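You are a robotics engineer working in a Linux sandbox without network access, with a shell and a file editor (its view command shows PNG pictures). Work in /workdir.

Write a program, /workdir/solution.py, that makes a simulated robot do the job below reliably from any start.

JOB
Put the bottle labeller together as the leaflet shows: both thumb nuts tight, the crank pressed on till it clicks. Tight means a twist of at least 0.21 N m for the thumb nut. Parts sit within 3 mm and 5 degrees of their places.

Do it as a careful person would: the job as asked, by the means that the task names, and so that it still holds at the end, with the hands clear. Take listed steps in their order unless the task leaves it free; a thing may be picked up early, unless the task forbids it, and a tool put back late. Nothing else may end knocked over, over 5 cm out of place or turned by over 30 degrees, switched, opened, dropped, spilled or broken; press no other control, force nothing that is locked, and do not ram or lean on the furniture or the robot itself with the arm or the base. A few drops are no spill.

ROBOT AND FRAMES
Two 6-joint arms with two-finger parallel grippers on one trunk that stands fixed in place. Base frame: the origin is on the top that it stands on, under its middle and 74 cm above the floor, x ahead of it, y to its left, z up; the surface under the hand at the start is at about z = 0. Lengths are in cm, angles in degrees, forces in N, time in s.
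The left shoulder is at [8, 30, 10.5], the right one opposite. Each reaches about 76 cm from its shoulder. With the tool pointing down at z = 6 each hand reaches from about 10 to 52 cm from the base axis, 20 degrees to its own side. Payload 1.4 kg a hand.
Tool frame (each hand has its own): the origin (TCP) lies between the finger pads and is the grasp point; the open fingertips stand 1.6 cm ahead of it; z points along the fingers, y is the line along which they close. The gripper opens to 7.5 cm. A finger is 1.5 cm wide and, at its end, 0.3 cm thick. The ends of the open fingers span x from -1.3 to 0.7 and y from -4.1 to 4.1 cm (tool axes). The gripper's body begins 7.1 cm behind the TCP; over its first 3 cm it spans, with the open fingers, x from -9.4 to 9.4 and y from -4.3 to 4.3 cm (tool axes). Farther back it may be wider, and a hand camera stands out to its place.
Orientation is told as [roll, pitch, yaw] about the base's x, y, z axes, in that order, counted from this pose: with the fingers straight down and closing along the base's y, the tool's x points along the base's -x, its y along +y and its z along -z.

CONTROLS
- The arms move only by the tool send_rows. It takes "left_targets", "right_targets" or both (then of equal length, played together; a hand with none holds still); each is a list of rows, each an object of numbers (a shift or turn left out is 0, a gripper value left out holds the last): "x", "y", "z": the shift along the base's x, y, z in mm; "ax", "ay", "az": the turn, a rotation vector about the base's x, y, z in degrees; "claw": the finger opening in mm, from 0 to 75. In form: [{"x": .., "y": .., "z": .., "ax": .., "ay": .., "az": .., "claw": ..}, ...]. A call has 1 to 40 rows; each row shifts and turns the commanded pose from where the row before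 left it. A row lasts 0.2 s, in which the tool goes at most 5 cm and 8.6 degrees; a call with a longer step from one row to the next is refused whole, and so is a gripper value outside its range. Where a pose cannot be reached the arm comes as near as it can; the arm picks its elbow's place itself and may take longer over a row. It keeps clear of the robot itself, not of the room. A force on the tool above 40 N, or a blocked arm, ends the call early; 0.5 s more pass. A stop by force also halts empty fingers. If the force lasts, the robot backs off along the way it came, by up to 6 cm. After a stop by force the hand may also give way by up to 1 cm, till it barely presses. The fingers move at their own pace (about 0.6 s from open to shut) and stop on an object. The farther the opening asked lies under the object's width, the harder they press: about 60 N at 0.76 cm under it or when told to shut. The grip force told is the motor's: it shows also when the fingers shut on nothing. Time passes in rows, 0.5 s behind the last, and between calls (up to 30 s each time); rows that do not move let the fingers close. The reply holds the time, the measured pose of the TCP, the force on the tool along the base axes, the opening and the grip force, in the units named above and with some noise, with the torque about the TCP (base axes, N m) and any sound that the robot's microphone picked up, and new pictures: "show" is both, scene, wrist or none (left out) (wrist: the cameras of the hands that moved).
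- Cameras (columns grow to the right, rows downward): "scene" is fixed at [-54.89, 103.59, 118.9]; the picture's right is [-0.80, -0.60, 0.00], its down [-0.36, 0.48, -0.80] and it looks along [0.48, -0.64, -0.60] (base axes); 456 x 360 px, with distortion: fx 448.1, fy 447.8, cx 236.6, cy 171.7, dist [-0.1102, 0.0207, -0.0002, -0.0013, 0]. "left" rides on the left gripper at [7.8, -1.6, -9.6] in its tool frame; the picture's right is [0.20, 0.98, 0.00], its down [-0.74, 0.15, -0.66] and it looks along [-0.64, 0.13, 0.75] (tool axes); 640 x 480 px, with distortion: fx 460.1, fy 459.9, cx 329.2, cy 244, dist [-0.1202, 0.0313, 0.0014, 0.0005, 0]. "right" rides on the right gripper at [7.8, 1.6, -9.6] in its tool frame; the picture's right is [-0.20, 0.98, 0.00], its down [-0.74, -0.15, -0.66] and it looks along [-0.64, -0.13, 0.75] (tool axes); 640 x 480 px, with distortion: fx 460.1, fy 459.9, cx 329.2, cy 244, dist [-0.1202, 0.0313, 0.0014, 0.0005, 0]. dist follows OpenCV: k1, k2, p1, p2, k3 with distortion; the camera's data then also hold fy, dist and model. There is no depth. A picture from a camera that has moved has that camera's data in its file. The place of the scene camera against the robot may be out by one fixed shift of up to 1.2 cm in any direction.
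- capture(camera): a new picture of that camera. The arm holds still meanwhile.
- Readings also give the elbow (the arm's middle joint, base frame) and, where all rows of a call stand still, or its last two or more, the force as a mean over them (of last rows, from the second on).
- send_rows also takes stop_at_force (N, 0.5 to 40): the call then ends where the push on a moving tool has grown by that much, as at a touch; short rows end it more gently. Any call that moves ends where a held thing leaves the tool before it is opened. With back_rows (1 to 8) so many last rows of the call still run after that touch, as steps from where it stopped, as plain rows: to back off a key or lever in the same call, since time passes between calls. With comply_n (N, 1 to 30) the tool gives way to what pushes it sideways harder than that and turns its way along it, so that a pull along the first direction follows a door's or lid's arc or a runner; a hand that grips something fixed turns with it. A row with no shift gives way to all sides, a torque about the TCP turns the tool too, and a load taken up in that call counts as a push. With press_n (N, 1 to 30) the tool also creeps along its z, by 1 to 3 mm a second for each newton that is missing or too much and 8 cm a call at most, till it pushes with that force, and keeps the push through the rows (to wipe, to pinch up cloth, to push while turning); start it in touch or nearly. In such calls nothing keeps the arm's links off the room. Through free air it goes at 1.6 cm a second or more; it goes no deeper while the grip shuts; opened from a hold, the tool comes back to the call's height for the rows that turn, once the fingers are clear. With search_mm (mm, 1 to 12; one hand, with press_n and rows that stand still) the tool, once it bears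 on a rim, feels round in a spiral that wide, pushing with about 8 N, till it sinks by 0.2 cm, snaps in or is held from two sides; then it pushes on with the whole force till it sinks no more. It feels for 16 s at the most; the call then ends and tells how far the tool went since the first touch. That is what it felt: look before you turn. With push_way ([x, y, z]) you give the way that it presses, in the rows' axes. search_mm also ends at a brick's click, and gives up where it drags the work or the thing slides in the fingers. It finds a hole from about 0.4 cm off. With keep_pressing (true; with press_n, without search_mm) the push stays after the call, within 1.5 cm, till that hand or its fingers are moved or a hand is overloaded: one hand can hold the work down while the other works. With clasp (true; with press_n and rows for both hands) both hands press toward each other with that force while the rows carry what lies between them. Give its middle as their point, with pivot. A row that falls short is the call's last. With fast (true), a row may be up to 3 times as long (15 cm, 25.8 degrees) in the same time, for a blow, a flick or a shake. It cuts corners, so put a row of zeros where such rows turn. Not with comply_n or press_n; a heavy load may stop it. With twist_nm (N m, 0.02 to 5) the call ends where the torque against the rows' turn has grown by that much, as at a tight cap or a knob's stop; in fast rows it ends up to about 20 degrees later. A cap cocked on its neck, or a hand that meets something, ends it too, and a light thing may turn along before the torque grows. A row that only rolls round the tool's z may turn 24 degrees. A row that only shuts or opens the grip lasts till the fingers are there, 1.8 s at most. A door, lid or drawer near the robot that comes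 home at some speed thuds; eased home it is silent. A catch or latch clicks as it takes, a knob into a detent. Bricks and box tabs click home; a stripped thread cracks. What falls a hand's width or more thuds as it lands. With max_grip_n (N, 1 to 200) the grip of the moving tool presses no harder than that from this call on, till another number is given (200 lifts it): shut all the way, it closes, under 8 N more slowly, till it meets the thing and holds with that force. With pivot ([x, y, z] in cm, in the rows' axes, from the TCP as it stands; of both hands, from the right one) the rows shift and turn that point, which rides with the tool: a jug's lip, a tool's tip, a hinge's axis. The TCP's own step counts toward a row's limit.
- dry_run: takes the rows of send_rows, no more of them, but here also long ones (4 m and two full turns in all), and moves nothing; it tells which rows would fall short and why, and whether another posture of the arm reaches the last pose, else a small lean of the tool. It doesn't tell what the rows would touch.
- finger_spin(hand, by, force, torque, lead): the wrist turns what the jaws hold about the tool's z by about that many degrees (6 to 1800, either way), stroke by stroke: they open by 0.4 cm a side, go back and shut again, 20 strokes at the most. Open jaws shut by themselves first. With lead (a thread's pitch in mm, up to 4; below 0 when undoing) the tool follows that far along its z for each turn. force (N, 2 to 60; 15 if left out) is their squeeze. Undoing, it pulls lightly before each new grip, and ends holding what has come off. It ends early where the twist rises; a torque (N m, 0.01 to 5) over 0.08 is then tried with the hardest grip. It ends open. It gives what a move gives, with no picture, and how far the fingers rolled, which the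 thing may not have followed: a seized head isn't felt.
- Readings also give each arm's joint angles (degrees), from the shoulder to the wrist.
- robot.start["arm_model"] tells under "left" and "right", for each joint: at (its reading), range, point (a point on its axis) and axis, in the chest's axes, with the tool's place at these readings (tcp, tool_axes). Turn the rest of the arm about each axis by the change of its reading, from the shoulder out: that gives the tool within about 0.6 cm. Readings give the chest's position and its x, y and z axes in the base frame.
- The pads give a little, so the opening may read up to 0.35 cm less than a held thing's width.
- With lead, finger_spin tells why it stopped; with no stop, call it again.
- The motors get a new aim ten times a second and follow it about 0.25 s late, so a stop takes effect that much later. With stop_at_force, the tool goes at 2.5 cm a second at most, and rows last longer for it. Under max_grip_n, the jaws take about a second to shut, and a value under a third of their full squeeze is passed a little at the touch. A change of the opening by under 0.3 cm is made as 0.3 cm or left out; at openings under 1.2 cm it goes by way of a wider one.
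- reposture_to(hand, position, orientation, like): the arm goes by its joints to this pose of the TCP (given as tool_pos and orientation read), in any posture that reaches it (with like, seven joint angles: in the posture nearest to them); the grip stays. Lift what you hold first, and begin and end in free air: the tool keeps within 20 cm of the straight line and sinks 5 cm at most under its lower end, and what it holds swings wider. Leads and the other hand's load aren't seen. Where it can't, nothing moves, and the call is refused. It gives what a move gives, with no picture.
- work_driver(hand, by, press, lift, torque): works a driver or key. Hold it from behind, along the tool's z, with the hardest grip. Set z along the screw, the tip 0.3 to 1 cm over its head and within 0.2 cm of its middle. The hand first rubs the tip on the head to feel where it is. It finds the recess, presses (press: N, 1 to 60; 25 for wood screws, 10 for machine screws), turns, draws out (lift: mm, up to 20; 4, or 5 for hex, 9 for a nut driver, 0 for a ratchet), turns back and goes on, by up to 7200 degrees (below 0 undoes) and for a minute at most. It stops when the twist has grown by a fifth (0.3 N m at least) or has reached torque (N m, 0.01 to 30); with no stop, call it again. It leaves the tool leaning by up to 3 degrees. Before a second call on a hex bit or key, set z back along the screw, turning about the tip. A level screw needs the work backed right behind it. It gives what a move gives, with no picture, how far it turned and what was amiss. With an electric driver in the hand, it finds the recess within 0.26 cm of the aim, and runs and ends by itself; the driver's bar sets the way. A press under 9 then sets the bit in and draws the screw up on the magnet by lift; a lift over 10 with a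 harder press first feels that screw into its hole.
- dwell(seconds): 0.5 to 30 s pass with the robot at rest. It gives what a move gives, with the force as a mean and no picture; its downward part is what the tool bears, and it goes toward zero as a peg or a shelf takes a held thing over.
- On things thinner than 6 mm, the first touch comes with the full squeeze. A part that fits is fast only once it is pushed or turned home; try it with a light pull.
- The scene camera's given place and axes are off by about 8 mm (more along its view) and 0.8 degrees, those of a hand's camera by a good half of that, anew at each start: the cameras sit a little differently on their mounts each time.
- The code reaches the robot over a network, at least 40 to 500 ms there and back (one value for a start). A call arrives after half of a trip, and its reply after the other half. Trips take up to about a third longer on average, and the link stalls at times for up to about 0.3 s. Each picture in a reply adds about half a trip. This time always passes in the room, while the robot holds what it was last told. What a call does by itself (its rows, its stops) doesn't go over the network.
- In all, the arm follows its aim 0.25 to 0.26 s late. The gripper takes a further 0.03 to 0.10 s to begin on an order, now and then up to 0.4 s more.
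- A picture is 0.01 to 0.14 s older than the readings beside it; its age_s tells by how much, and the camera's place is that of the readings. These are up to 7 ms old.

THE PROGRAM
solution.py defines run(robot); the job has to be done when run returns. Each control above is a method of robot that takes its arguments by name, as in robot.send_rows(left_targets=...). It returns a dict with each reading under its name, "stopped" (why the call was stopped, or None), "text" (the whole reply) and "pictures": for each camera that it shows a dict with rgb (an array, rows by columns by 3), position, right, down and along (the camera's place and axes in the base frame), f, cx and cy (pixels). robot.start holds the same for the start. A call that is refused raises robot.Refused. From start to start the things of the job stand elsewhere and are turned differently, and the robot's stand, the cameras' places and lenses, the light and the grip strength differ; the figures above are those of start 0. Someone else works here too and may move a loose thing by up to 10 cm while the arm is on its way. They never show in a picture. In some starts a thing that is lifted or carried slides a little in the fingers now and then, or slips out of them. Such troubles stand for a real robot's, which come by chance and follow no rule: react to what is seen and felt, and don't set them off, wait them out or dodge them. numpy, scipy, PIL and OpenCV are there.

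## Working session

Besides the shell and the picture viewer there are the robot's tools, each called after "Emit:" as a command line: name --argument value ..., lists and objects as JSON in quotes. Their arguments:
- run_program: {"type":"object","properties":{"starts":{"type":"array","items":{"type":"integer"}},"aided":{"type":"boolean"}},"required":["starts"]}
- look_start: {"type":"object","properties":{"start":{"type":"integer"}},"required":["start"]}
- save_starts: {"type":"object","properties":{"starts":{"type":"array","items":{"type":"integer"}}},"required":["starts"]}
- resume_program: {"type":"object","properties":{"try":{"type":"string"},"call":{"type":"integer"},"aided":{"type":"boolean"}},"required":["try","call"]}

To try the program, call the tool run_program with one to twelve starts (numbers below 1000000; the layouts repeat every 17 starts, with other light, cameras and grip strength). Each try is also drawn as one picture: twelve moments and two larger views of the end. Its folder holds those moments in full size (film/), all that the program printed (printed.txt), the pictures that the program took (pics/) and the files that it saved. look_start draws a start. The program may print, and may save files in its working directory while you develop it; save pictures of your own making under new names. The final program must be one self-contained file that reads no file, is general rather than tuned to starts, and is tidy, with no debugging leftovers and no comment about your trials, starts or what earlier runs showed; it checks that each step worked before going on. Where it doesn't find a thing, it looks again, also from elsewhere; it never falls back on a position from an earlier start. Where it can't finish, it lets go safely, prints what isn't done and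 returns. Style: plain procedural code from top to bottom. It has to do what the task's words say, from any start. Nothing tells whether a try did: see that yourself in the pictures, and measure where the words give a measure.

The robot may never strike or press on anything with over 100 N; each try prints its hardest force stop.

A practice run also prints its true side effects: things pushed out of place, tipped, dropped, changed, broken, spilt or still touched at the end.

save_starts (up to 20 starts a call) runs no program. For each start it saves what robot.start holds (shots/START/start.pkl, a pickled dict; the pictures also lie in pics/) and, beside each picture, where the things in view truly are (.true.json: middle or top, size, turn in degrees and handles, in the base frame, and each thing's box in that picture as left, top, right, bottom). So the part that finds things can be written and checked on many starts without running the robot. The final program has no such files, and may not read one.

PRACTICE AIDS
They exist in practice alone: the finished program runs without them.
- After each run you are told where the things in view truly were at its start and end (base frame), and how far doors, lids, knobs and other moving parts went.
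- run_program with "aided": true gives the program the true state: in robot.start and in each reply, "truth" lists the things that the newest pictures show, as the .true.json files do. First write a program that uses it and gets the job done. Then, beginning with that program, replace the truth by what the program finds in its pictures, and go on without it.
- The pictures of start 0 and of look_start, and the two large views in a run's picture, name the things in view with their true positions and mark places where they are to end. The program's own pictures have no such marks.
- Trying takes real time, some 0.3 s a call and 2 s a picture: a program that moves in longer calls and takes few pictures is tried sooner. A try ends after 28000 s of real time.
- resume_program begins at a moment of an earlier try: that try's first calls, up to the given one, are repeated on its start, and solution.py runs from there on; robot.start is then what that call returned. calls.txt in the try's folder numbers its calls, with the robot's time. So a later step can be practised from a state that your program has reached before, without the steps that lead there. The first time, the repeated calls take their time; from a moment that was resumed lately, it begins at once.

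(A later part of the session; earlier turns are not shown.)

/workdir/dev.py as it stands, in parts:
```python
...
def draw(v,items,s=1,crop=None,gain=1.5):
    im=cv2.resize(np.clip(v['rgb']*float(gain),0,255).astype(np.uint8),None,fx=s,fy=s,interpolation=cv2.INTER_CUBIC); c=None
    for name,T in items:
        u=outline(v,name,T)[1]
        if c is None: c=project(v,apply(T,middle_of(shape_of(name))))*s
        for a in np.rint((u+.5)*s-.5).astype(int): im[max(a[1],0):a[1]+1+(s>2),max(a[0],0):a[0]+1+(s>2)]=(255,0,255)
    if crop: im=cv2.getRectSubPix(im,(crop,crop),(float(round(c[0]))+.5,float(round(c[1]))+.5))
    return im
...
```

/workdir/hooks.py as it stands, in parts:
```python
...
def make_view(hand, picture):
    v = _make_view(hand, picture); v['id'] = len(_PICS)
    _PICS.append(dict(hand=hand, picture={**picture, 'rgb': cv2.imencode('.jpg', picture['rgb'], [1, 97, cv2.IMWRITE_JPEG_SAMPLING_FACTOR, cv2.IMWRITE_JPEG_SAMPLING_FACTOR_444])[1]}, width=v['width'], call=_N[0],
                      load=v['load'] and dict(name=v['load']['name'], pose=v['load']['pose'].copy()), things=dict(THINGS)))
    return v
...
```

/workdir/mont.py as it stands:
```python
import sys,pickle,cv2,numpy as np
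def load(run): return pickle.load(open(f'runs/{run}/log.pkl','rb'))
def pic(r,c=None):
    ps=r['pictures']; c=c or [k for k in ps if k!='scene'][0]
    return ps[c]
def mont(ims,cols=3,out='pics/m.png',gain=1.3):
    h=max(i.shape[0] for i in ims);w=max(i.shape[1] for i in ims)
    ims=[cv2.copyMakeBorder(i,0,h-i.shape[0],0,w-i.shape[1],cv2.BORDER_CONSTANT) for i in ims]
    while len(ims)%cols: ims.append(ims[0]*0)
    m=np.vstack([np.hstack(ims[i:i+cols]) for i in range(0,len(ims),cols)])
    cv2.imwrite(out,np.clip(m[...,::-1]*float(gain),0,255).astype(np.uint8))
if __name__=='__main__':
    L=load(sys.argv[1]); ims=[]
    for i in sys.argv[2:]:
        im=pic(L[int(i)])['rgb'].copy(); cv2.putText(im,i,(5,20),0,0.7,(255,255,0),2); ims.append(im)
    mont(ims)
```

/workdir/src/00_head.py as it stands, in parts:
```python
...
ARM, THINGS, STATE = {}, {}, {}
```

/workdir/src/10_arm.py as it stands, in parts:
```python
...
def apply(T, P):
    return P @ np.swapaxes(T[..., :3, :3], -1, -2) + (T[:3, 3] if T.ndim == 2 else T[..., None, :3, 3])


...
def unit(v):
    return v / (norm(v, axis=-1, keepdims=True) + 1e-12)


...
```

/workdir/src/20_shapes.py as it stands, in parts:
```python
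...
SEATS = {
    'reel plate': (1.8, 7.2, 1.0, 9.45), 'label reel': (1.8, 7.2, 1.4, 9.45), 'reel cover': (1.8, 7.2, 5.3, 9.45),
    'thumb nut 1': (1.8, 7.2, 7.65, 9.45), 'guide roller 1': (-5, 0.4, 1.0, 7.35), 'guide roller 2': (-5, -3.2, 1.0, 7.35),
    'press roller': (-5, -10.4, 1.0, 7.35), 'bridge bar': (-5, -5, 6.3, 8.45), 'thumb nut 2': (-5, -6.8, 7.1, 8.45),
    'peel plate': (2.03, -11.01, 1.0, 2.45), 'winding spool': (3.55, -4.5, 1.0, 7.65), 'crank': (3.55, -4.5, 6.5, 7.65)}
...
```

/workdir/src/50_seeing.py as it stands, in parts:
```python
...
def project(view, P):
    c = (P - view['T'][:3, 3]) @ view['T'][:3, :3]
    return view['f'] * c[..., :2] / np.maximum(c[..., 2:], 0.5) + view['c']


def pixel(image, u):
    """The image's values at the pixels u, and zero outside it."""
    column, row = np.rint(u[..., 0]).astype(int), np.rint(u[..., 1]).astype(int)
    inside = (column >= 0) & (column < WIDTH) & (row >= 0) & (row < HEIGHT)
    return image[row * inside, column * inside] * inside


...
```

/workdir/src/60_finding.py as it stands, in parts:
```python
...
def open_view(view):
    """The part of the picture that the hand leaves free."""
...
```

Emit:
run_program --starts '[14]'

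```text
start 14: the program ran to its end; ended at 1890 s after 785 calls; force stops 0; side effects: none; picture: runs/009_start14/film.png
truly, at the start (base frame, cm): reel plate middle [43.4, 20.3, 1.9], turned 79.0 degrees; label reel middle [24.7, 25.3, 3.1], turned 174.0 degrees; reel cover middle [36.5, 8.0, 1.9], turned -105.0 degrees; guide roller middle [26.9, -55.6, 3.3], turned -175.0 degrees; guide roller middle [33.8, -54.6, 3.3], turned 93.0 degrees; press roller middle [45.8, -49.6, 3.3], turned -24.0 degrees; bridge bar middle [25.6, -42.3, 2.0], turned -89.0 degrees; peel plate middle [42.3, -53.1, 3.6], turned -89.0 degrees; winding spool middle [44.4, -40.9, 3.5], turned -134.0 degrees; thumb nut middle [27.8, 11.0, 1.5], turned -129.0 degrees; thumb nut middle [48.5, 10.1, 0.7], turned 5.0 degrees; crank middle [34.0, -44.7, 1.8], turned 170.0 degrees; parts board middle [31.7, 16.5, 0.4], turned -105.0 degrees; parts board middle [34.7, -44.2, 1.1], turned -89.0 degrees; leaflet middle [61.3, -7.2, 13.3], turned -90.0 degrees
truly, at the end (base frame, cm): reel cover middle [36.2, -7.7, 7.0], turned -88.0 degrees; guide roller middle [29.5, -14.6, 4.1], turned -71.0 degrees; guide roller middle [29.5, -18.1, 4.1], turned -59.0 degrees; press roller middle [47.5, -49.7, 3.3], turned -42.0 degrees; bridge bar middle [27.0, -43.1, 2.0], turned -86.0 degrees; peel plate middle [44.4, -52.9, 3.6], turned -86.0 degrees; winding spool middle [50.7, -43.5, 3.2], turned -115.0 degrees; thumb nut middle [19.6, -8.0, 0.7], turned -40.0 degrees; crank middle [35.5, -44.9, 1.8], turned 173.0 degrees; parts board middle [36.1, -44.5, 1.1], turned -86.0 degrees; parts board middle [31.7, 16.5, 0.4], turned -105.0 degrees; labeller deck middle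 [34.5, -15.0, 4.8], turned -90.0 degrees
the reel plate was not where it was expected
the label reel was not where it was expected
the reel cover was not where it was expected
the thumb nut 1 was not where it was expected
the thumb nut 1 was not where it was expected
the guide roller 1 was not where it was expected
the guide roller 2 was not where it was expected
no free way for the right hand
the press roller was not where it was expected
the press roller is no longer where it was
the press roller is no longer where it was
the bridge bar was not where it was expected
no grasp was found for the bridge bar
no grasp was found for the bridge bar
the thumb nut 2 was not where it was expected
the right hand was stopped on its way
the thumb nut 2 was not where it was expected
the peel plate was not where it was expected
the peel plate is no longer where it was
Traceback (most recent call last):
  File "solution.py", line 1435, in run
    mount(name)
    ~~~~~^^^^^^
  File "solution.py", line 1404, in mount
    take(name, source, views)
    ~~~~^^^^^^^^^^^^^^^^^^^^^
  File "solution.py", line 1263, in take
    raise Trouble('the %s is no longer where it was' % name)
<run_path>.Trouble: the peel plate is no longer where it was

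During handling of the above exception, another exception occurred:

Traceback (most recent call last):
  File "solution.py", line 1477, in run
    try: _run(_Robot(robot))
         ~~~~^^^^^^^^^^^^^^^
  File "solution.py", line 1440, in run
    recover()
    ~~~~~~~^^
  File "solution.py", line 1419, in recover
    rise(hand)
    ~~~~^^^^^^
  File "solution.py", line 466, in rise
    slide(hand, shift(*heights[last] * way) @ here, 0.6)
    ~~~~~^^^^^^^^^^^^^^^^^^^^^^^^^^^^^^^^^^^^^^^^^^^^^^^
  File "solution.py", line 437, in slide
    raise Trouble('the %s hand was stopped' % hand)
<run_path>.Trouble: the right hand was stopped

real 855 s, 785 calls, 221 pics
```

```bash
cd /workdir && ls runs/009_start14 && grep -v -E " (lower|over) " runs/009_start14/log.txt | cut -c1-230 | head -90
```

```text
calls.txt
dev.pkl
film
film.png
log.txt
pics
printed.txt
solution.py
  57    133 survey  missing=['reel plate', 'label reel', 'reel cover', 'thumb nut 1', 'guide roller 1', 'guide roller 2', 'press roller', 'bridge bar', 'thumb nut 2', 'peel plate', 'winding spool', 'crank']
  77    184 trouble reel plate text=the reel plate was not where it was expected | None
  86    201 plan reel plate hand=left final=True costs=[0.28 0.29 1.95] tilts=[35.58 36.00] at=[44.65 20.17 1.84]
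  91    208 take reel plate score=0.32 moved=[1.0 1.1 0.0 0.0 -0.2 -0.0] pic40
  98    216 closed reel plate width=3.58 off=[-0.22 0.00 -0.20] force=35.60
 103    224 load reel plate share=0.74 count=279 moved=[-1.6 0.1 3.2 0.1 -1.4 -0.1] pic41
 103    224 deck deck share=0.66 count=356 moved=[1.3 -1.5 1.9 0.1 -0.3 0.0] pic41
 107    227 load reel plate share=0.73 count=279 moved=[-0.1 0.0 0.2 -0.0 -0.1 0.0] pic42
 107    227 deck deck share=0.64 count=354 moved=[1.5 -1.3 2.5 0.1 -0.4 -0.0] pic42
 137    256 look reel plate  pic43
 159    304 trouble label reel text=the label reel was not where it was expected | None
 168    326 plan label reel hand=left final=True costs=[0.25 0.27 0.63] tilts=[30.00 30.00] at=[25.86 25.59 3.10]
 172    330 take label reel score=0.66 moved=[1.1 0.1 1.0 1.1 -0.4 0.0] pic57
 179    339 closed label reel width=5.71 off=[0.03 -0.00 -0.16] force=16.60
 184    348 load label reel share=0.71 count=272 moved=[-2.1 -0.1 1.4 -0.1 -1.8 0.0] pic58
 184    348 deck deck share=0.68 count=422 moved=[2.6 0.7 2.0 0.1 -0.4 0.2] pic58
 188    350 load label reel share=0.71 count=272 moved=[-0.1 0.0 0.1 -0.1 0.0 0.0] pic59
 188    350 deck deck share=0.70 count=408 moved=[2.0 0.9 2.0 0.1 -0.3 0.1] pic59
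 214    376 look label reel  pic60
 235    423 trouble reel cover text=the reel cover was not where it was expected | None
 244    442 plan reel cover hand=right final=True costs=[0.36 0.38 1.70] tilts=[24.00 24.00] at=[37.32 7.70 1.68]
 250    460 take reel cover score=0.54 moved=[-0.0 1.6 0.8 1.6 -0.6 -0.0] pic74
 257    467 closed reel cover width=2.48 off=[-0.04 -0.00 -0.11] force=35.90
 262    474 load reel cover share=0.71 count=231 moved=[0.3 -0.1 -0.1 0.0 -1.0 -0.0] pic75
 262    474 deck deck share=0.48 count=59 moved=[3.4 -0.5 0.3 -0.0 -0.0 -0.0] pic75
 266    477 load reel cover share=0.71 count=231 moved=[0.0 -0.0 0.0 0.0 0.0 -0.0] pic76
 266    477 deck deck share=0.61 count=58 moved=[4.0 -0.5 0.3 -0.1 -0.1 -0.1] pic76
 282    490 look reel cover  pic77
 283    507 search  text=time_s: 507.2
left_tool_pos: [25.99, 43.24, 26.65]
left_orientation: [-0.1, -32.1, 34.7]
left_force: [-0.4, 0.7, -0.8]
left_mean force: [0.35, -0.04, -0.05]
left_moment: [-0.01, -0.06, -0.01]
left_gripper_width: 7.5
left_finger_force: 0.1
left_joint angles: [-33.3, -18.1, 0.0, 88.9, 77.1, 90.6, 1.1]
left_elbow: [0.8, 26.6, 35.59]
right_tool_pos: [36.22, -7.47, 8.91]
right_orientation: [3.4, -25.8, 29.1]
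right_force: [-4.3, -1.7, 7.2]
right_mean force: [-3.44, -1.08, 8.77]
right_moment: [-0.24, -0.01, 0.07]
right_gripper_width: 2.48
right_finger_force: 34.3
right_joint angles: [35.8, 9.2, 0.0, 104.1, 40.8, 89.5, 6.0]
right_elbow: [11.01, -26.42, 36.61]
right joints allow a turn about the tool's z of: [110.0, -130.0]
the right tool went since the first touch: [0.04, 0.01, -0.12]
chest position: [0.01, -0.01, 10.51]
chest axes: [[1.0, 0.0, 0.0001], [0.0, 1.0, 0.0], [-0.0001, 0.0, 1.0]]
 287    512 look reel cover  pic78
 309    558 trouble thumb nut 1 text=the thumb nut 1 was not where it was expected | None
 330    607 trouble thumb nut 1 text=the thumb nut 1 was not where it was expected | None
 339    626 plan thumb nut 1 hand=left final=False costs=[0.52 0.51 1.20] tilts=[0.26 0.26] at=[28.69 11.14 1.35]
 344    630 take thumb nut 1 score=0.70 moved=[0.6 -1.6 -1.0 0.0 -1.1 0.0] pic101
 351    638 closed thumb nut 1 width=2.88 off=[0.06 0.00 -0.15] force=34.60
 354    643 load thumb nut 1 share=0.59 count=67 moved=[0.2 -0.0 0.3 -0.0 0.4 0.0] pic102
 373    679 plan thumb nut 1 hand=right final=True costs=[2.34 0.56 0.00] tilts=[0.26 0.26] at=[19.88 -8.09 0.52]
 379    692 take thumb nut 1 score=0.55 moved=[0.8 1.1 -1.0 0.4 0.3 0.0] pic106
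 386    700 closed thumb nut 1 width=2.86 off=[-0.02 0.00 0.04] force=34.70
 391    707 load thumb nut 1 share=0.67 count=62 moved=[0.4 -0.2 0.2 -0.0 -0.3 -0.0] pic107
 391    707 deck deck share=0.60 count=384 moved=[-0.8 -0.6 3.2 -0.1 -0.1 0.1] pic107
 395    710 load thumb nut 1 share=0.66 count=62 moved=[-0.1 -0.0 0.0 -0.0 -0.1 -0.0] pic108
 395    710 deck deck share=0.57 count=381 moved=[-0.5 -0.8 2.7 -0.1 -0.1 0.2] pic108
 407    787 spin thumb nut 1 text=time_s: 786.9
left_tool_pos: [25.92, 43.52, 26.67]
left_orientation: [0.0, -32.1, 34.8]
left_force: [0.2, 0.4, -0.1]
left_mean force: [0.27, 0.18, 0.08]
left_moment: [0.02, 0.0, -0.01]
left_gripper_width: 4.79
left_finger_force: 0.0
left_joint angles: [-34.0, -17.8, 0.0, 88.6, 77.2, 90.5, 0.7]
left_elbow: [0.88, 26.6, 35.59]
right_tool_pos: [36.14, -7.28, 9.76]
right_orientation: [2.6, 2.7, -68.6]
right_force: [2.0, 0.4, 1.0]
right_mean force: [1.52, 0.42, 0.53]
right_moment: [-0.01, -0.01, 0.02]
right_gripper_width: 7.47
right_finger_force: 0.1
right_joint angles: [29.4, 18.6, 0.0, 89.6, 68.8, 87.7, 98.1]
right_elbow: [15.09, -24.91, 35.5]
chest position: [0.01, -0.01, 10.51]
chest axes: [[1.0, 0.0, 0.0], [0.0, 1.0, 0.0], [0.0, 0.0, 1.0]]
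fingers rolled: 530.0
strokes: 4
 408    787 look thumb nut 1  pic109
 409    859 spin thumb nut 1 text=time_s: 858.9
```

View /workdir/runs/009_start14/film.png

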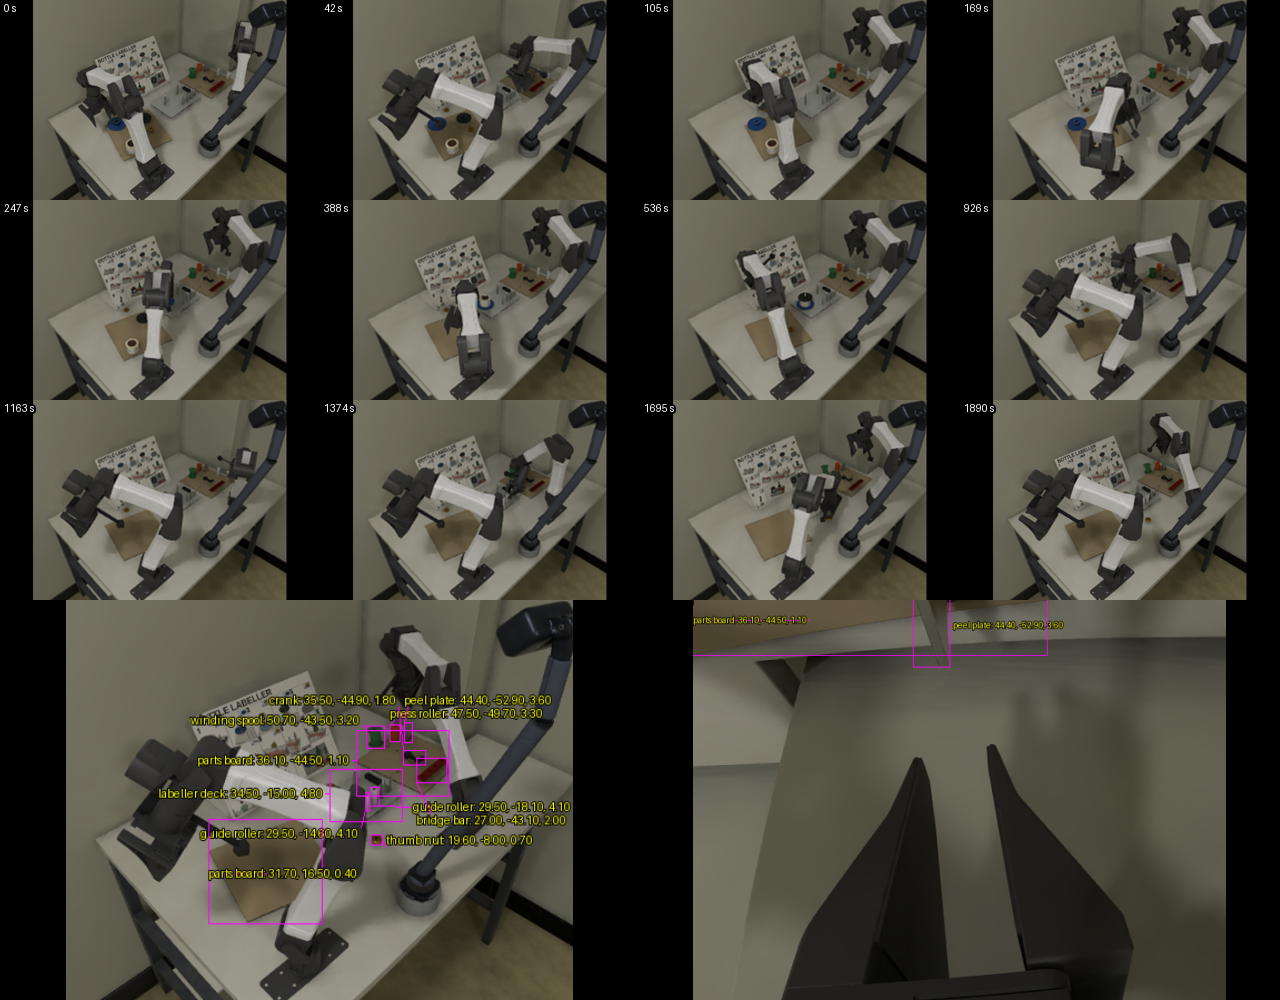

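```bash
cd /workdir && cat > lg.sh <<'E'
#!/bin/bash
grep -v -E "^(left_|right_(elbow|joint|moment|mean|force|finger)|chest|right joints|left joints)" runs/$1/log.txt | cut -c1-200
E
chmod +x lg.sh; ./lg.sh 009_start14 | grep -v -E " (lower|over) " | sed -n '/ 408 /,$p' | head -120; ./lg.sh 009_start14 | grep -E " (lower|over) " | head -75
```

```text
 408    787 look thumb nut 1  pic109
 409    859 spin thumb nut 1 text=time_s: 858.9
right_tool_pos: [36.18, -7.18, 8.95]
right_orientation: [3.8, 2.2, -56.2]
right_gripper_width: 7.48
fingers rolled: 710.0
strokes: 5
 410    859 look thumb nut 1  pic110
 411    926 spin thumb nut 1 text=time_s: 926.5
right_tool_pos: [36.49, -7.1, 9.02]
right_orientation: [4.2, 1.9, -71.2]
right_gripper_width: 6.55
fingers rolled: 730.0
strokes: 5
 412    926 look thumb nut 1  pic111
 413   1000 spin thumb nut 1 text=time_s: 1000.0
right_tool_pos: [36.83, -7.33, 9.02]
right_orientation: [4.2, 0.4, -58.3]
right_gripper_width: 7.5
fingers rolled: 381.0
strokes: 4
 414   1000 look thumb nut 1  pic112
 415   1103 spin thumb nut 1 text=time_s: 1102.9
right_tool_pos: [36.94, -7.3, 8.75]
right_orientation: [-0.2, -4.7, 33.4]
right_gripper_width: 7.5
fingers rolled: 234.0
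strokes: 5
stopped: the twist at the wrist rose to the torque asked for
 416   1103 look thumb nut 1  pic113
 440   1151 trouble guide roller 1 text=the guide roller 1 was not where it was expected | None
 449   1171 plan guide roller 1 hand=right final=True costs=[0.28 0.36 0.31] tilts=[15.00 15.00] at=[26.09 -55.89 3.32]
 455   1186 take guide roller 1 score=0.66 moved=[-1.5 0.4 0.7 -0.7 0.5 -0.0] pic127
 462   1194 closed guide roller 1 width=2.06 off=[-0.03 0.00 0.04] force=45.80
 467   1207 load guide roller 1 share=0.63 count=77 moved=[0.3 0.1 0.5 -0.1 -0.5 -0.0] pic128
 467   1207 deck deck share=0.53 count=297 moved=[1.5 -2.1 1.5 0.1 0.1 -0.3] pic128
 471   1209 load guide roller 1 share=0.62 count=75 moved=[0.0 -0.0 0.0 -0.0 0.1 -0.0] pic129
 471   1209 deck deck share=0.49 count=279 moved=[0.7 -1.1 1.6 0.1 0.1 -0.1] pic129
 494   1232 look guide roller 1  pic130
 517   1287 trouble guide roller 2 text=the guide roller 2 was not where it was expected | None
 520   1295 trouble guide roller 2 text=no free way for the right hand | None
 528   1317 plan guide roller 2 hand=right final=True costs=[0.25 0.31 0.63] tilts=[30.00 30.00] at=[32.99 -55.12 3.23]
 533   1322 take guide roller 2 score=0.70 moved=[-1.0 0.7 1.4 -0.7 0.5 -0.0] pic144
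 540   1330 closed guide roller 2 width=2.10 off=[0.19 -0.00 -0.32] force=47.10
 546   1343 load guide roller 2 share=0.72 count=71 moved=[-0.1 -0.1 0.3 -0.1 0.1 -0.0] pic145
 546   1343 deck deck share=0.61 count=403 moved=[-0.1 -0.7 1.6 -0.3 0.2 -0.0] pic145
 550   1345 load guide roller 2 share=0.74 count=71 moved=[-0.2 -0.1 0.3 -0.1 0.1 -0.0] pic146
 550   1345 deck deck share=0.61 count=409 moved=[-0.1 -0.4 1.6 -0.3 0.2 0.0] pic146
 560   1353 look guide roller 2  pic147
 561   1374 search  text=time_s: 1373.9
right_tool_pos: [29.41, -18.86, 6.01]
right_orientation: [3.4, 37.2, -88.6]
right_gripper_width: 2.1
the right tool went since the first touch: [-0.08, -0.07, -0.01]
 565   1378 look guide roller 2  pic148
 587   1432 trouble press roller text=the press roller was not where it was expected | None
 597   1459 plan press roller hand=right final=True costs=[0.24 0.39 0.31] tilts=[15.00 15.00] at=[45.11 -50.34 3.26]
 602   1469 take press roller score=0.17 moved=[0.6 0.1 -1.3 -0.1 0.1 -0.0] pic162
 602   1469 trouble press roller text=the press roller is no longer where it was | None
 613   1492 plan press roller hand=right final=True costs=[0.24 0.39 0.31] tilts=[15.00 15.00] at=[45.12 -50.25 3.25]
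 618   1502 take press roller score=0.14 moved=[-0.1 -0.4 -0.7 -1.0 0.3 -0.0] pic166
 618   1502 trouble press roller text=the press roller is no longer where it was | None
 642   1550 trouble bridge bar text=the bridge bar was not where it was expected | None
 652   1578 trouble bridge bar text=no grasp was found for the bridge bar | None
 661   1596 trouble bridge bar text=no grasp was found for the bridge bar | None
 685   1644 trouble thumb nut 2 text=the thumb nut 2 was not where it was expected | None
 695   1668 plan thumb nut 2 hand=left final=False costs=[0.70 0.37 1.51] tilts=[15.00 15.00] at=[49.45 9.73 0.54]
 700   1677 take thumb nut 2 score=0.70 moved=[0.9 1.7 -0.7 0.3 -0.8 -0.0] pic196
 707   1685 closed thumb nut 2 width=2.90 off=[0.23 -0.00 0.28] force=35.00
 710   1693 load thumb nut 2 share=0.72 count=69 moved=[-0.2 0.0 -0.0 0.0 2.4 -0.0] pic197
 727   1735 trouble thumb nut 2 text=the right hand was stopped on its way | None
 744   1784 trouble thumb nut 2 text=the thumb nut 2 was not where it was expected | None
 769   1848 trouble peel plate text=the peel plate was not where it was expected | None
 779   1880 plan peel plate hand=right final=True costs=[1.40 0.16 0.50] tilts=[27.45 24.00] at=[43.69 -53.54 3.36]
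 784   1887 take peel plate score=0.23 moved=[-0.2 0.7 -0.1 0.4 0.7 -0.2] pic220
 784   1887 trouble peel plate text=the peel plate is no longer where it was | None
 108    228 over reel plate miss=[0.3 -0.3 -3.8 -0.2 -0.1 -0.2]
 109    228 over reel plate miss=[0.4 -0.2 -3.6 -0.2 -0.1 -0.2]
 110    229 over reel plate miss=[0.4 -0.3 -3.6 -0.3 0.1 0.1]
 111    230 over reel plate miss=[0.1 -0.3 -3.5 -0.2 0.0 0.1]
 112    231 over reel plate miss=[-0.8 -0.1 -3.7 -0.2 0.1 0.1]
 113    232 over reel plate miss=[0.1 -0.9 4.3 -0.1 -0.2 0.0]
 114    232 over reel plate miss=[0.5 -0.5 0.7 -0.2 -0.2 0.2]
 115    233 over reel plate miss=[0.2 1.1 -5.4 0.1 0.0 0.3]
 116    234 lower  target=8.64 height=8.79 miss=[-0.5 0.6 -87.9 0.2 0.0 0.1] force=[0.80 -0.10 0.20]
 117    235 lower  target=8.44 height=8.47 miss=[-1.1 0.9 -84.7 0.2 0.1 0.1] force=[1.80 -2.40 0.60]
 118    236 lower  target=8.12 height=7.98 miss=[-0.5 0.6 -79.8 0.1 -0.0 0.1] force=[1.10 -0.40 -0.40]
 119    237 lower  target=7.65 height=7.72 miss=[-0.6 0.7 -77.2 0.2 0.0 0.1] force=[0.40 -1.30 -0.60]
 120    238 lower  target=7.12 height=7.05 miss=[0.0 1.0 -70.5 0.2 0.0 0.2] force=[0.40 -1.90 0.10]
 121    239 lower  target=6.45 height=6.52 miss=[-0.1 0.9 -65.2 0.2 0.1 0.2] force=[0.80 -0.70 -0.10]
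 122    240 lower  target=5.92 height=6.11 miss=[0.0 0.8 -61.1 0.2 0.0 0.2] force=[0.60 -0.30 1.70]
 123    241 lower  target=5.51 height=5.56 miss=[-0.0 0.6 -55.6 0.2 0.1 0.2] force=[0.70 -0.80 -1.20]
 124    242 lower  target=4.96 height=5.09 miss=[-0.1 1.0 -50.9 0.4 0.2 0.2] force=[-0.10 -0.50 -0.20]
 125    243 lower  target=4.49 height=4.63 miss=[-0.2 0.7 -46.3 0.4 0.3 0.2] force=[1.20 -0.20 0.40]
 126    244 lower  target=4.03 height=4.13 miss=[-0.1 1.0 -41.3 0.5 0.4 0.2] force=[0.00 -1.00 0.90]
 127    245 lower  target=3.53 height=3.56 miss=[-0.4 1.1 -35.6 0.5 0.4 0.2] force=[-0.40 0.10 1.00]
 128    246 lower  target=2.96 height=3.03 miss=[-0.9 1.1 -30.3 0.8 0.5 0.2] force=[0.50 0.40 0.60]
 129    247 lower  target=2.43 height=2.34 miss=[-0.2 1.2 -23.4 0.7 0.5 0.2] force=[0.70 -0.30 0.70]
 130    248 lower  target=1.74 height=1.72 miss=[-0.6 1.3 -17.2 0.7 0.5 0.2] force=[-1.40 1.40 -0.50]
 131    249 lower  target=1.12 height=1.01 miss=[-0.6 1.5 -10.1 0.6 0.5 0.2] force=[0.30 -0.30 0.70]
 132    250 lower  target=0.41 height=0.48 miss=[-0.9 1.2 -4.8 0.6 0.5 0.1] force=[-0.30 -0.30 0.50]
 133    252 lower  target=-0.12 height=0.09 miss=[-0.9 1.6 -0.9 0.6 0.5 0.2] force=[-0.80 1.30 3.60]
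 134    253 lower  target=-0.35 height=0.02 miss=[-0.7 1.9 -0.2 0.8 0.7 0.2] force=[-1.70 1.40 4.50]
 189    351 over label reel miss=[-0.5 0.3 -4.3 -0.1 0.0 0.1]
 190    352 over label reel miss=[-0.5 0.3 -4.3 -0.1 0.0 0.1]
 191    353 over label reel miss=[0.9 -1.7 0.1 -0.5 -0.4 -0.1]
 192    354 over label reel miss=[0.3 -0.3 -1.4 -0.3 -0.2 0.1]
 193    354 over label reel miss=[0.0 -0.4 -1.3 -0.3 -0.2 -0.0]
 194    355 over label reel miss=[0.2 0.2 -1.5 -0.2 -0.1 0.1]
 195    356 over label reel miss=[0.1 0.0 -1.5 -0.2 -0.1 0.1]
 196    357 lower  target=7.85 height=8.03 miss=[-0.9 0.3 -80.3 -0.1 -0.1 -0.0] force=[2.90 -2.60 0.80]
 197    358 lower  target=7.68 height=7.46 miss=[0.0 -0.2 -74.6 -0.3 -0.3 0.1] force=[1.50 -1.20 0.50]
 198    359 lower  target=7.25 height=7.40 miss=[0.3 -0.2 -74.0 -0.3 -0.2 0.1] force=[2.30 -3.00 -0.10]
 199    360 lower  target=6.80 height=6.80 miss=[-0.3 0.2 -68.0 -0.2 -0.1 -0.0] force=[1.60 -1.60 0.90]
 200    361 lower  target=6.20 height=6.27 miss=[-0.2 0.2 -62.7 -0.2 -0.1 0.1] force=[1.50 -1.50 0.10]
 201    362 lower  target=5.67 height=5.49 miss=[-0.2 -0.4 -54.9 -0.3 -0.2 0.1] force=[2.70 -2.20 0.00]
 202    363 lower  target=4.89 height=5.01 miss=[-0.4 0.6 -50.1 -0.2 -0.1 0.1] force=[2.20 -2.40 0.60]
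 203    364 lower  target=4.41 height=4.34 miss=[0.0 0.1 -43.4 -0.3 -0.2 0.1] force=[1.50 -1.00 -0.90]
 204    365 lower  target=3.74 height=3.76 miss=[-0.2 0.2 -37.6 -0.3 -0.2 0.1] force=[1.10 -0.30 -1.30]
 205    366 lower  target=3.16 height=3.27 miss=[-0.8 -0.3 -32.7 -0.2 -0.1 -0.0] force=[1.70 -2.00 0.10]
 206    368 lower  target=2.67 height=2.71 miss=[-1.2 0.2 -27.1 -0.0 0.0 -0.0] force=[1.70 -1.40 0.30]
 207    369 lower  target=2.11 height=2.12 miss=[-0.7 -0.0 -21.2 -0.1 -0.1 -0.0] force=[2.20 -1.00 0.80]
 208    370 lower  target=1.52 height=1.53 miss=[-0.7 0.5 -15.3 0.1 0.1 0.1] force=[2.20 -1.40 0.70]
 209    371 lower  target=0.93 height=1.07 miss=[-0.3 1.1 -10.7 0.2 0.1 0.1] force=[1.20 -1.80 0.40]
 210    372 lower  target=0.47 height=0.57 miss=[-1.2 0.5 -5.7 0.3 0.2 0.0] force=[1.20 -1.80 -0.10]
 211    373 lower  target=-0.03 height=0.20 miss=[-1.2 0.5 -2.0 0.4 0.3 0.0] force=[0.70 -0.40 0.30]
 267    478 over reel cover miss=[-0.1 0.9 -4.2 0.2 -0.1 -0.2]
 268    478 over reel cover miss=[0.3 0.2 -4.4 -0.0 -0.2 -0.2]
 269    479 over reel cover miss=[0.0 -0.4 -2.8 -0.1 -0.1 -0.0]
 270    480 over reel cover miss=[0.4 0.3 -1.4 0.0 -0.3 -0.0]
 271    481 over reel cover miss=[0.4 0.3 -1.4 0.0 -0.3 -0.0]
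 272    481 over reel cover miss=[-0.1 -0.2 -0.6 -0.0 0.0 -0.1]
 273    482 lower  target=3.86 height=4.01 miss=[-0.6 -0.6 -40.1 -0.1 0.1 -0.1] force=[0.60 0.60 0.20]
 274    483 lower  target=3.66 height=3.62 miss=[-0.2 -0.3 -36.2 -0.0 0.0 -0.1] force=[0.50 0.40 1.10]
 275    484 lower  target=3.35 height=3.32 miss=[-0.1 -0.2 -33.2 -0.0 0.0 -0.1] force=[2.00 1.30 1.00]
 276    485 lower  target=2.72 height=2.72 miss=[-0.0 0.1 -27.2 -0.0 0.0 -0.1] force=[1.00 0.70 0.30]
 277    486 lower  target=2.12 height=2.27 miss=[0.4 0.1 -22.7 -0.0 0.0 -0.1] force=[0.90 0.90 1.70]
 278    487 lower  target=1.67 height=1.73 miss=[1.5 0.6 -17.3 -0.2 -0.2 -0.1] force=[0.30 0.60 1.40]
 279    488 lower  target=1.13 height=1.26 miss=[1.3 0.5 -12.6 -0.2 -0.2 -0.1] force=[0.50 0.20 1.10]
 280    489 lower  target=0.66 height=0.73 miss=[1.8 0.3 -7.3 -0.2 0.0 -0.2] force=[0.20 0.20 2.00]
 281    490 lower  target=0.13 height=0.43 miss=[1.7 -0.1 -4.3 -0.3 0.1 -0.2] force=[0.00 0.40 4.20]
 284    508 lower  target=-0.35 height=0.20 miss=[0.5 -0.0 -2.0 -1.6 1.1 -0.6] force=[-3.80 0.10 11.60]
 358    647 lower  target=0.33 height=0.43 miss=[-0.1 1.0 -4.3 0.1 0.1 0.1] force=[0.10 -1.20 -0.90]
 359    648 lower  target=0.13 height=0.17 miss=[-0.0 1.2 -1.7 0.0 0.1 0.2] force=[0.00 -0.30 -0.70]
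 360    648 lower  target=-0.13 height=-0.20 miss=[0.1 0.4 2.0 -0.1 0.0 0.1] force=[0.00 0.10 -0.90]
 361    649 lower  target=-0.45 height=-0.43 miss=[-0.2 0.9 4.3 0.0 0.1 0.1] force=[-0.10 -0.30 0.20]
 396    710 over thumb nut 1 miss=[-0.3 -0.4 -7.4 -0.0 0.4 -0.0]
 397    711 over thumb nut 1 miss=[0.8 0.6 -4.0 0.1 0.1 0.1]
 398    712 over thumb nut 1 miss=[0.1 0.4 -3.8 0.0 0.2 0.1]
 399    713 over thumb nut 1 miss=[0.2 0.1 -3.8 0.0 0.2 0.1]
 400    714 lower  target=1.88 height=1.96 miss=[-0.7 -0.3 -19.6 -0.1 0.4 0.1] force=[0.30 0.50 0.10]
```

```bash
cd /workdir && cat >> dev.py <<'E'
def note(*a,**k): pass
def load_run(run):
    D=pickle.load(open(f'/workdir/runs/{run}/dev.pkl','rb')); ARM.clear(); ARM.update(D['arm']); THINGS.clear(); THINGS.update(D['things'])
    STATE.update({'wall':D['wall'],'unseen height':0,'sightings':[],'last seen':{}}); STATE['D']=D
    return D
def view_at(i,restore=True):
    p=STATE['D']['pics'][i]; h=p['hand']; STATE['reply']={h+'_gripper_width':p['width']}; ARM[h]['load']=p['load']
    v=make_view(h,{**p['picture'],'rgb':cv2.imdecode(p['picture']['rgb'],1)}); v['id']=i; v['items']=p.get('items',[]); v['call']=p['call']
    if restore: THINGS.clear(); THINGS.update(p['things'])
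    return v
def show(run,ids,cols=3,s=1,crop=None,allthings=False,gain=1.4,plain=False):
    load_run(run); ims=[]
    for i in ids:
        v=view_at(i); it=list(THINGS.items()) if allthings else v['items']
        if crop and not it: it=[('deck',THINGS['deck'])]
        im=draw(v,[] if plain else it,s,crop,gain) if s>=1 else cv2.resize(draw(v,it,1,None,gain),None,fx=s,fy=s,interpolation=cv2.INTER_AREA)
        cv2.putText(im,str(i),(5,20),0,.7,(255,255,0),2); ims.append(im)
    mont(ims,cols,gain=1)
E
cat > sh.py <<'E'
from dev import *
import sys
a=sys.argv[2:]; k=dict(x.split('=') for x in a if '=' in x); ids=[]
for x in a:
    if '=' not in x: ids+=list(range(int(x.split('-')[0]),int(x.split('-')[-1])+1))
show(sys.argv[1],ids,**{n:eval(v) for n,v in k.items()})
E
python sh.py 009_start14 40 42 60 76 78 113 129 148 162 s=0.9; ./lg.sh 009_start14 | grep -E "^ *(40[0-6]|48[5-9]|49[0-3]|55[5-9]|56[0-4]) "
```

```text
 400    714 lower  target=1.88 height=1.96 miss=[-0.7 -0.3 -19.6 -0.1 0.4 0.1] force=[0.30 0.50 0.10]
 401    715 lower  target=1.66 height=1.71 miss=[-0.9 -0.1 -17.1 -0.1 0.4 0.1] force=[-0.20 0.00 -0.50]
 402    716 lower  target=1.41 height=1.41 miss=[-0.8 -0.3 -14.1 -0.1 0.4 0.1] force=[0.40 0.10 -0.10]
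 403    717 lower  target=1.11 height=1.14 miss=[-0.6 0.0 -11.4 -0.1 0.3 0.1] force=[-0.10 0.70 -0.20]
 404    718 lower  target=0.84 height=0.81 miss=[-0.9 0.2 -8.1 -0.1 0.4 0.1] force=[0.20 -0.20 0.10]
 405    718 lower  target=0.51 height=0.59 miss=[-1.2 -0.2 -5.9 -0.0 0.5 0.1] force=[0.40 -0.40 2.90]
 406    720 lower  target=0.29 height=0.58 miss=[-1.3 -0.2 -5.8 -0.1 0.5 0.1] force=[0.80 0.80 4.30]
 485   1222 lower  target=3.17 height=3.27 miss=[0.1 0.1 -32.7 -0.3 0.3 0.3] force=[0.00 0.50 0.70]
 486   1223 lower  target=2.67 height=2.59 miss=[-0.1 0.8 -25.9 -0.2 0.3 0.3] force=[-0.70 -0.40 0.20]
 487   1224 lower  target=1.99 height=2.03 miss=[-0.1 0.5 -20.3 -0.1 0.2 0.1] force=[0.00 0.00 1.40]
 488   1224 lower  target=1.43 height=1.44 miss=[-0.3 0.6 -14.4 -0.1 0.1 0.1] force=[0.20 -0.80 0.20]
 489   1226 lower  target=0.84 height=0.74 miss=[-0.3 0.4 -7.4 -0.1 0.1 0.1] force=[0.40 -1.10 0.30]
 490   1227 lower  target=0.14 height=0.26 miss=[-0.1 0.5 -2.6 -0.1 0.2 0.1] force=[-1.20 0.20 3.20]
 491   1228 lower  target=-0.34 height=0.23 miss=[-0.1 0.5 -2.3 -0.1 0.2 0.1] force=[-1.60 0.80 6.70]
 555   1349 over guide roller 2 miss=[0.9 -0.3 -0.7 0.1 -0.5 0.5]
 556   1350 over guide roller 2 miss=[1.3 -0.2 -0.7 0.0 -0.3 -0.1]
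 557   1351 over guide roller 2 miss=[1.2 0.0 -0.7 0.0 -0.3 0.0]
 558   1352 over guide roller 2 miss=[1.4 0.1 -1.3 0.2 -0.3 -0.0]
 559   1353 lower  target=6.13 height=6.47 miss=[0.0 0.1 -64.7 0.2 0.0 -0.0] force=[1.10 -0.80 0.20]
 560   1353 look guide roller 2  pic147
 561   1374 search  text=time_s: 1373.9
 562   1375 lower  target=-0.35 height=0.03 miss=[-0.7 -1.8 -0.3 -6.3 1.2 0.1] force=[2.60 8.10 4.80]
```

View /workdir/pics/m.png

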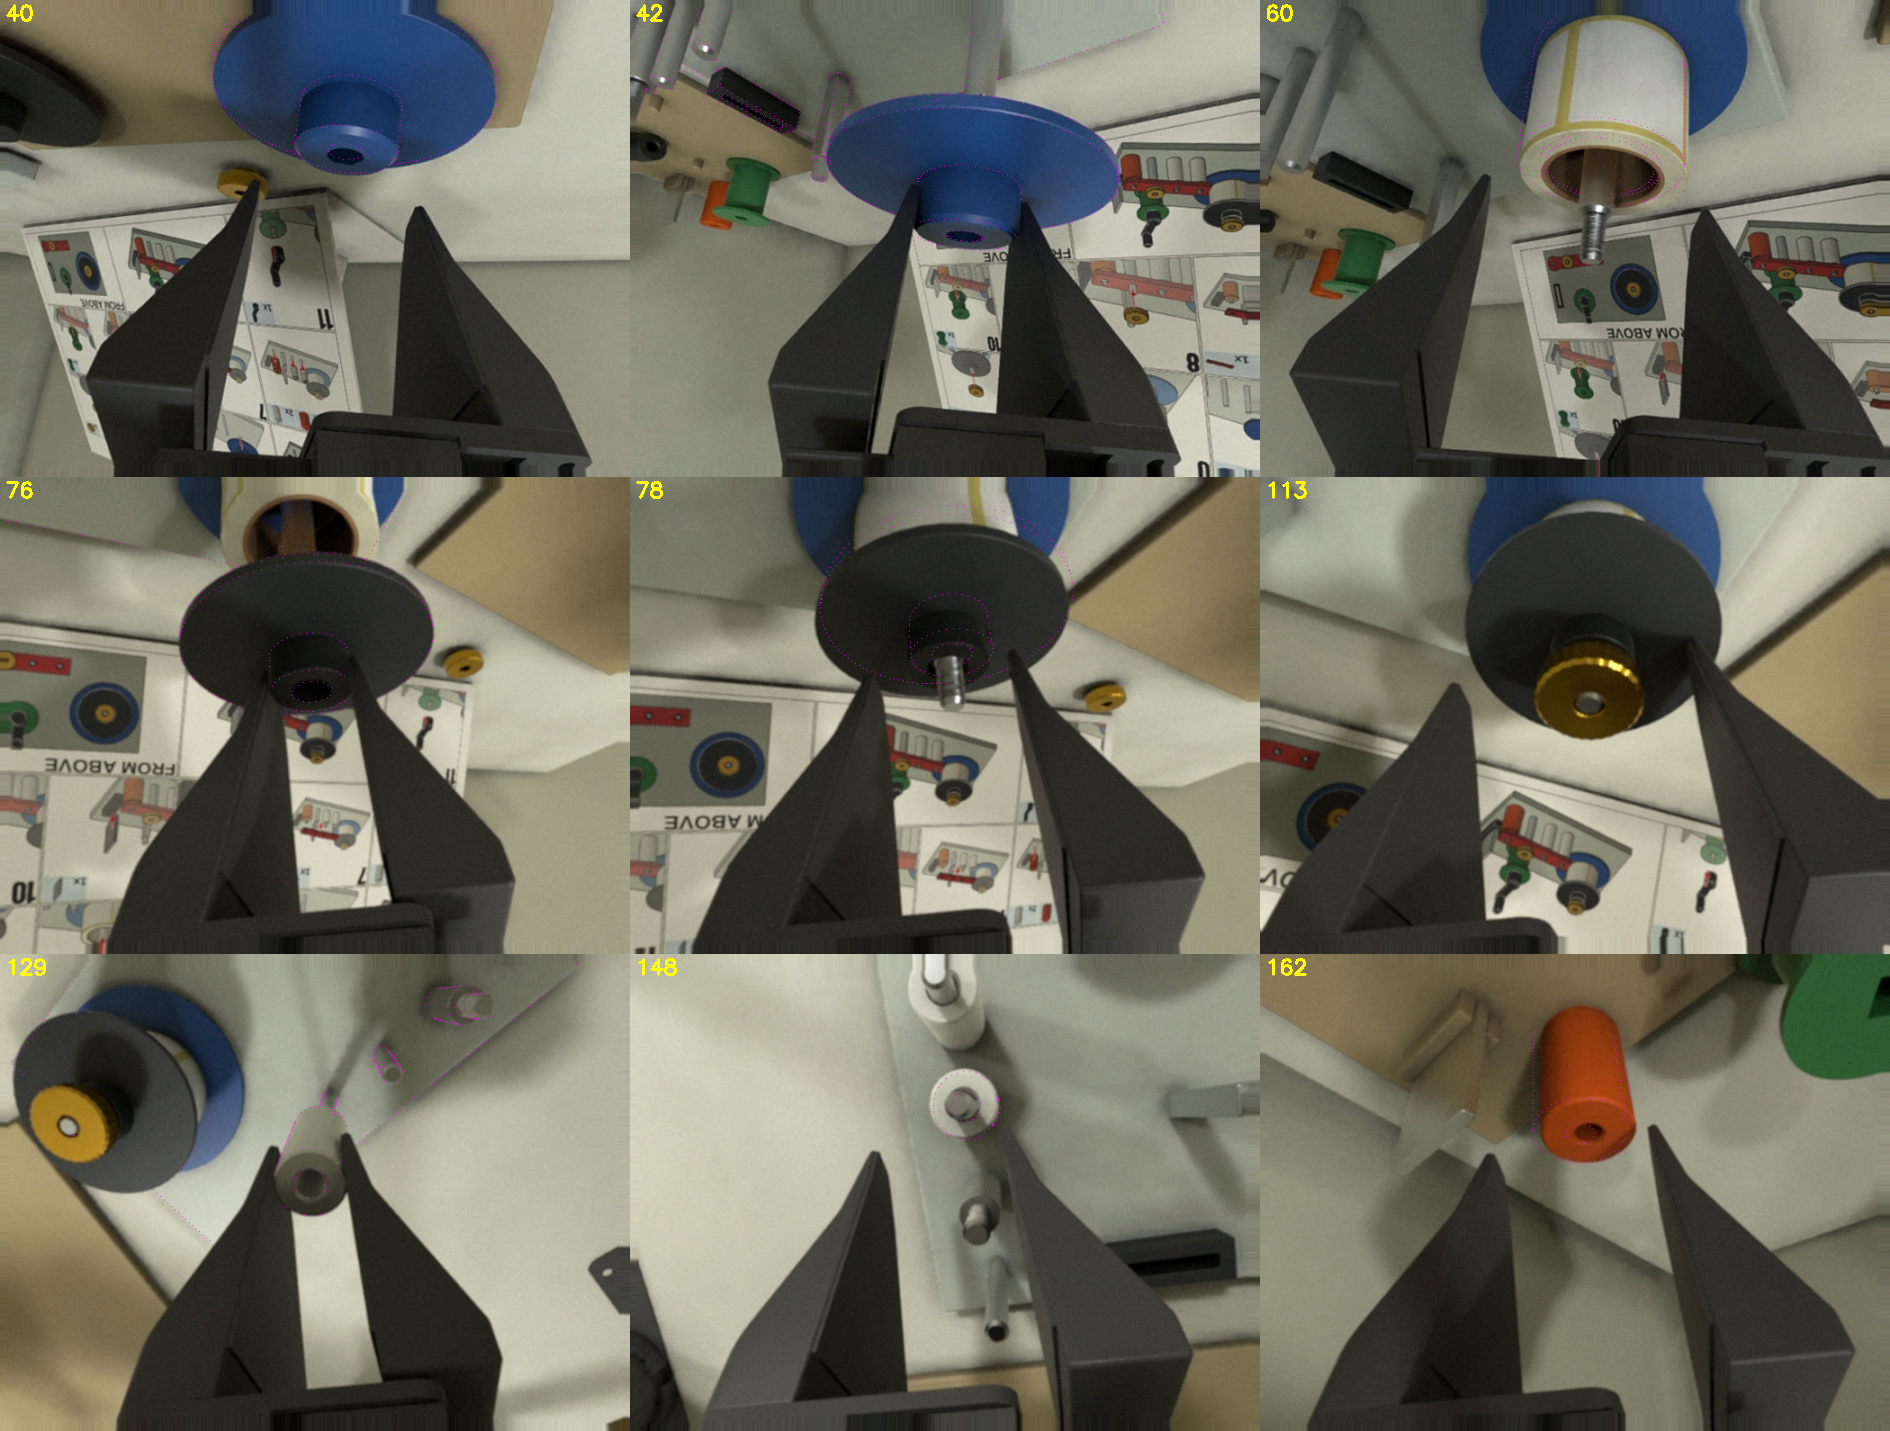

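```bash
cd /workdir && cat > t18.py <<'E'
from dev import *
D=load_run('009_start14'); ims=[]; c=[]
for i in range(2,40):
    v=view_at(i,False)
    for p in [(-8,-12.6,1),(-8,12.6,1),(8,-12.6,1),(8,12.6,1),(-5,-10.4,1),(1.8,7.2,1),(3.55,-4.5,1)]:
        P=apply(THINGS['deck'],np.array(p)); r=v['T'][:3,3]-P
        if pixel(open_view(v),project(v,P+np.vstack([np.eye(3),-np.eye(3)]))).all() and r@v['T'][:3,2]<0: c.append((unit(r)[2]*norm(r),i,p))
used=[]
for _,i,p in sorted(c):
    if used.count(p)>=2 or len(ims)>=12: continue
    used.append(p); v=view_at(i,False); TH=dict(THINGS)
    for n in SEATS: THINGS.pop(n,None)
    P=apply(THINGS['deck'],np.array(p)); im=draw(v,[('deck',THINGS['deck'])],4); u=project(v,P)*4
    im=cv2.getRectSubPix(im,(470,470),(float(u[0]),float(u[1]))); cv2.putText(im,f'{i} {p}',(5,20),0,.7,(255,255,0),2); ims.append(im)
mont(ims,4,gain=1)
E
python t18.py; python - <<'E'
import json,glob
for t in json.load(open(glob.glob('/workdir/shots/14/pics/*scene*true.json')[0])) if glob.glob('/workdir/shots/14/pics/*scene*true.json') else []:
    if 'deck' in str(t): print(t)
E
cat sba.py
```

```text
from dev import *
def shape_ba(name,make,p,items,reaches=(8,6,4,3,3,2,2),fixed=(),sig=.3,spread=[1,1,1,.3,.3,.3]):
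    """items: list of dict(name,T,views,things,arm)"""
    keys=[k for k in p if k not in fixed]; p={k:x+1e-3*np.random.rand()*(k not in fixed) for k,x in p.items()}; p0=dict(p); extra={k:x for k,x in SHAPES[name].items() if k in('colour','ups','step')}
    for re in reaches:
        SHAPES[name]=dict(make(type('o',(),p)),**extra); A=np.eye(len(keys))/sig**2; b=np.array([(p0[k]-p[k])/sig**2 for k in keys]); sc=[]
        var={k:[dict(make(type('o',(),{**p,k:p[k]+e})),**extra) for e in(1e-5,-1e-5)] for k in keys}
        for it in items:
            THINGS.clear(); THINGS.update(it['things']); ARM.update(it['arm']); V=it['views']; n=it['name']
            T,s,c,_=fit(n,it['T'],V,(re,re),spread); it['T']=T; sc.append(s); rows=[];ds=[];ws=[]; piv=apply(T,middle_of(SHAPES[name]))
            for i,v in enumerate(V):
                P,u,nn=outline(v,n,T)
                if len(P)<5: continue
                eye=apply(inv(T),v['T'][:3,3]); Q=edges(SHAPES[name],eye)[:,:3]; W=apply(T,Q); idx=np.array([np.argmin(((W-x)**2).sum(1)) for x in P])
                off=np.zeros(2)
                for k in range(2):
                    d,w=match(v,u+off,nn,re); ww=w/(1+(d/(.5*re))**2)**2; off+=np.linalg.solve(nn.T@(nn*ww[:,None])+np.eye(2),nn.T@(ww*d))
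                d,w=match(v,u+off,nn,re); Jp=slopes(v,P,nn,piv); Js=[]
                for k in keys:
                    for e,sh in zip((1e-5,-1e-5),var[k]):
                        Q2=edges(sh,eye)[:,:3]
                        if Q2.shape==Q.shape: break
                    Js.append((Jp[:,:3]*((Q2-Q)[idx]@T[:3,:3].T/e)).sum(1) if Q2.shape==Q.shape else 0*d)
                row=np.zeros((len(P),len(keys)+6+2*len(V))); row[:,:len(keys)]=np.array(Js).T; row[:,len(keys):len(keys)+6]=Jp; row[:,len(keys)+6+2*i:len(keys)+8+2*i]=nn
                rows.append(row); ds.append(d+nn@off); ws.append(w/(1+(d/(.35*re))**2)**2/2)
            if not rows: continue
            J=np.vstack(rows); d=np.concatenate(ds); w=np.concatenate(ws); K=len(keys); H=J.T@(J*w[:,None]); g=J.T@(w*d)
            Hp=inv(H[K:,K:]+np.diag(np.r_[spread,[1.5]*(2*len(V))]**-2.)); A+=H[:K,:K]-H[:K,K:]@Hp@H[K:,:K]; b+=g[:K]-H[:K,K:]@Hp@g[K:]
        x=np.linalg.solve(A,b); p={**p,**{k:p[k]+x[i] for i,k in enumerate(keys)}}
    SHAPES[name]=dict(make(type('o',(),p)),**extra)
    print(name,'score',np.round(np.mean(sc),2),'last step',np.abs(x).max().round(3),{k:round(float(x),2) for k,x in p.items()},'z',np.array([it['T'][2,3] for it in items][:8]))
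    return p
def gather(runs):
    D=[]
    for run in runs:
        L,V=calibrated(run); THINGS.update(pickle.load(open(f'runs/{run}/things.pkl','rb')))
        D.append(([v for v in V if v['tag'] not in('gripper',)],dict(THINGS),{h:dict(a) for h,a in ARM.items()}))
    return D
def items_of(D,name,count=7,hand=None):
    out=[]
    for V,things,arm in D:
        ARM.update(arm)
        for n,T in things.items():
            if n.rstrip(' 12')==name:
                c=apply(T,middle_of(SHAPES[name])); out.append(dict(name=n,T=T,things=things,arm=arm,views=views_of(c,[v for v in V if v['hand']==(hand or ('left' if c[1]>-10 else 'right'))],count)))
    return out
```

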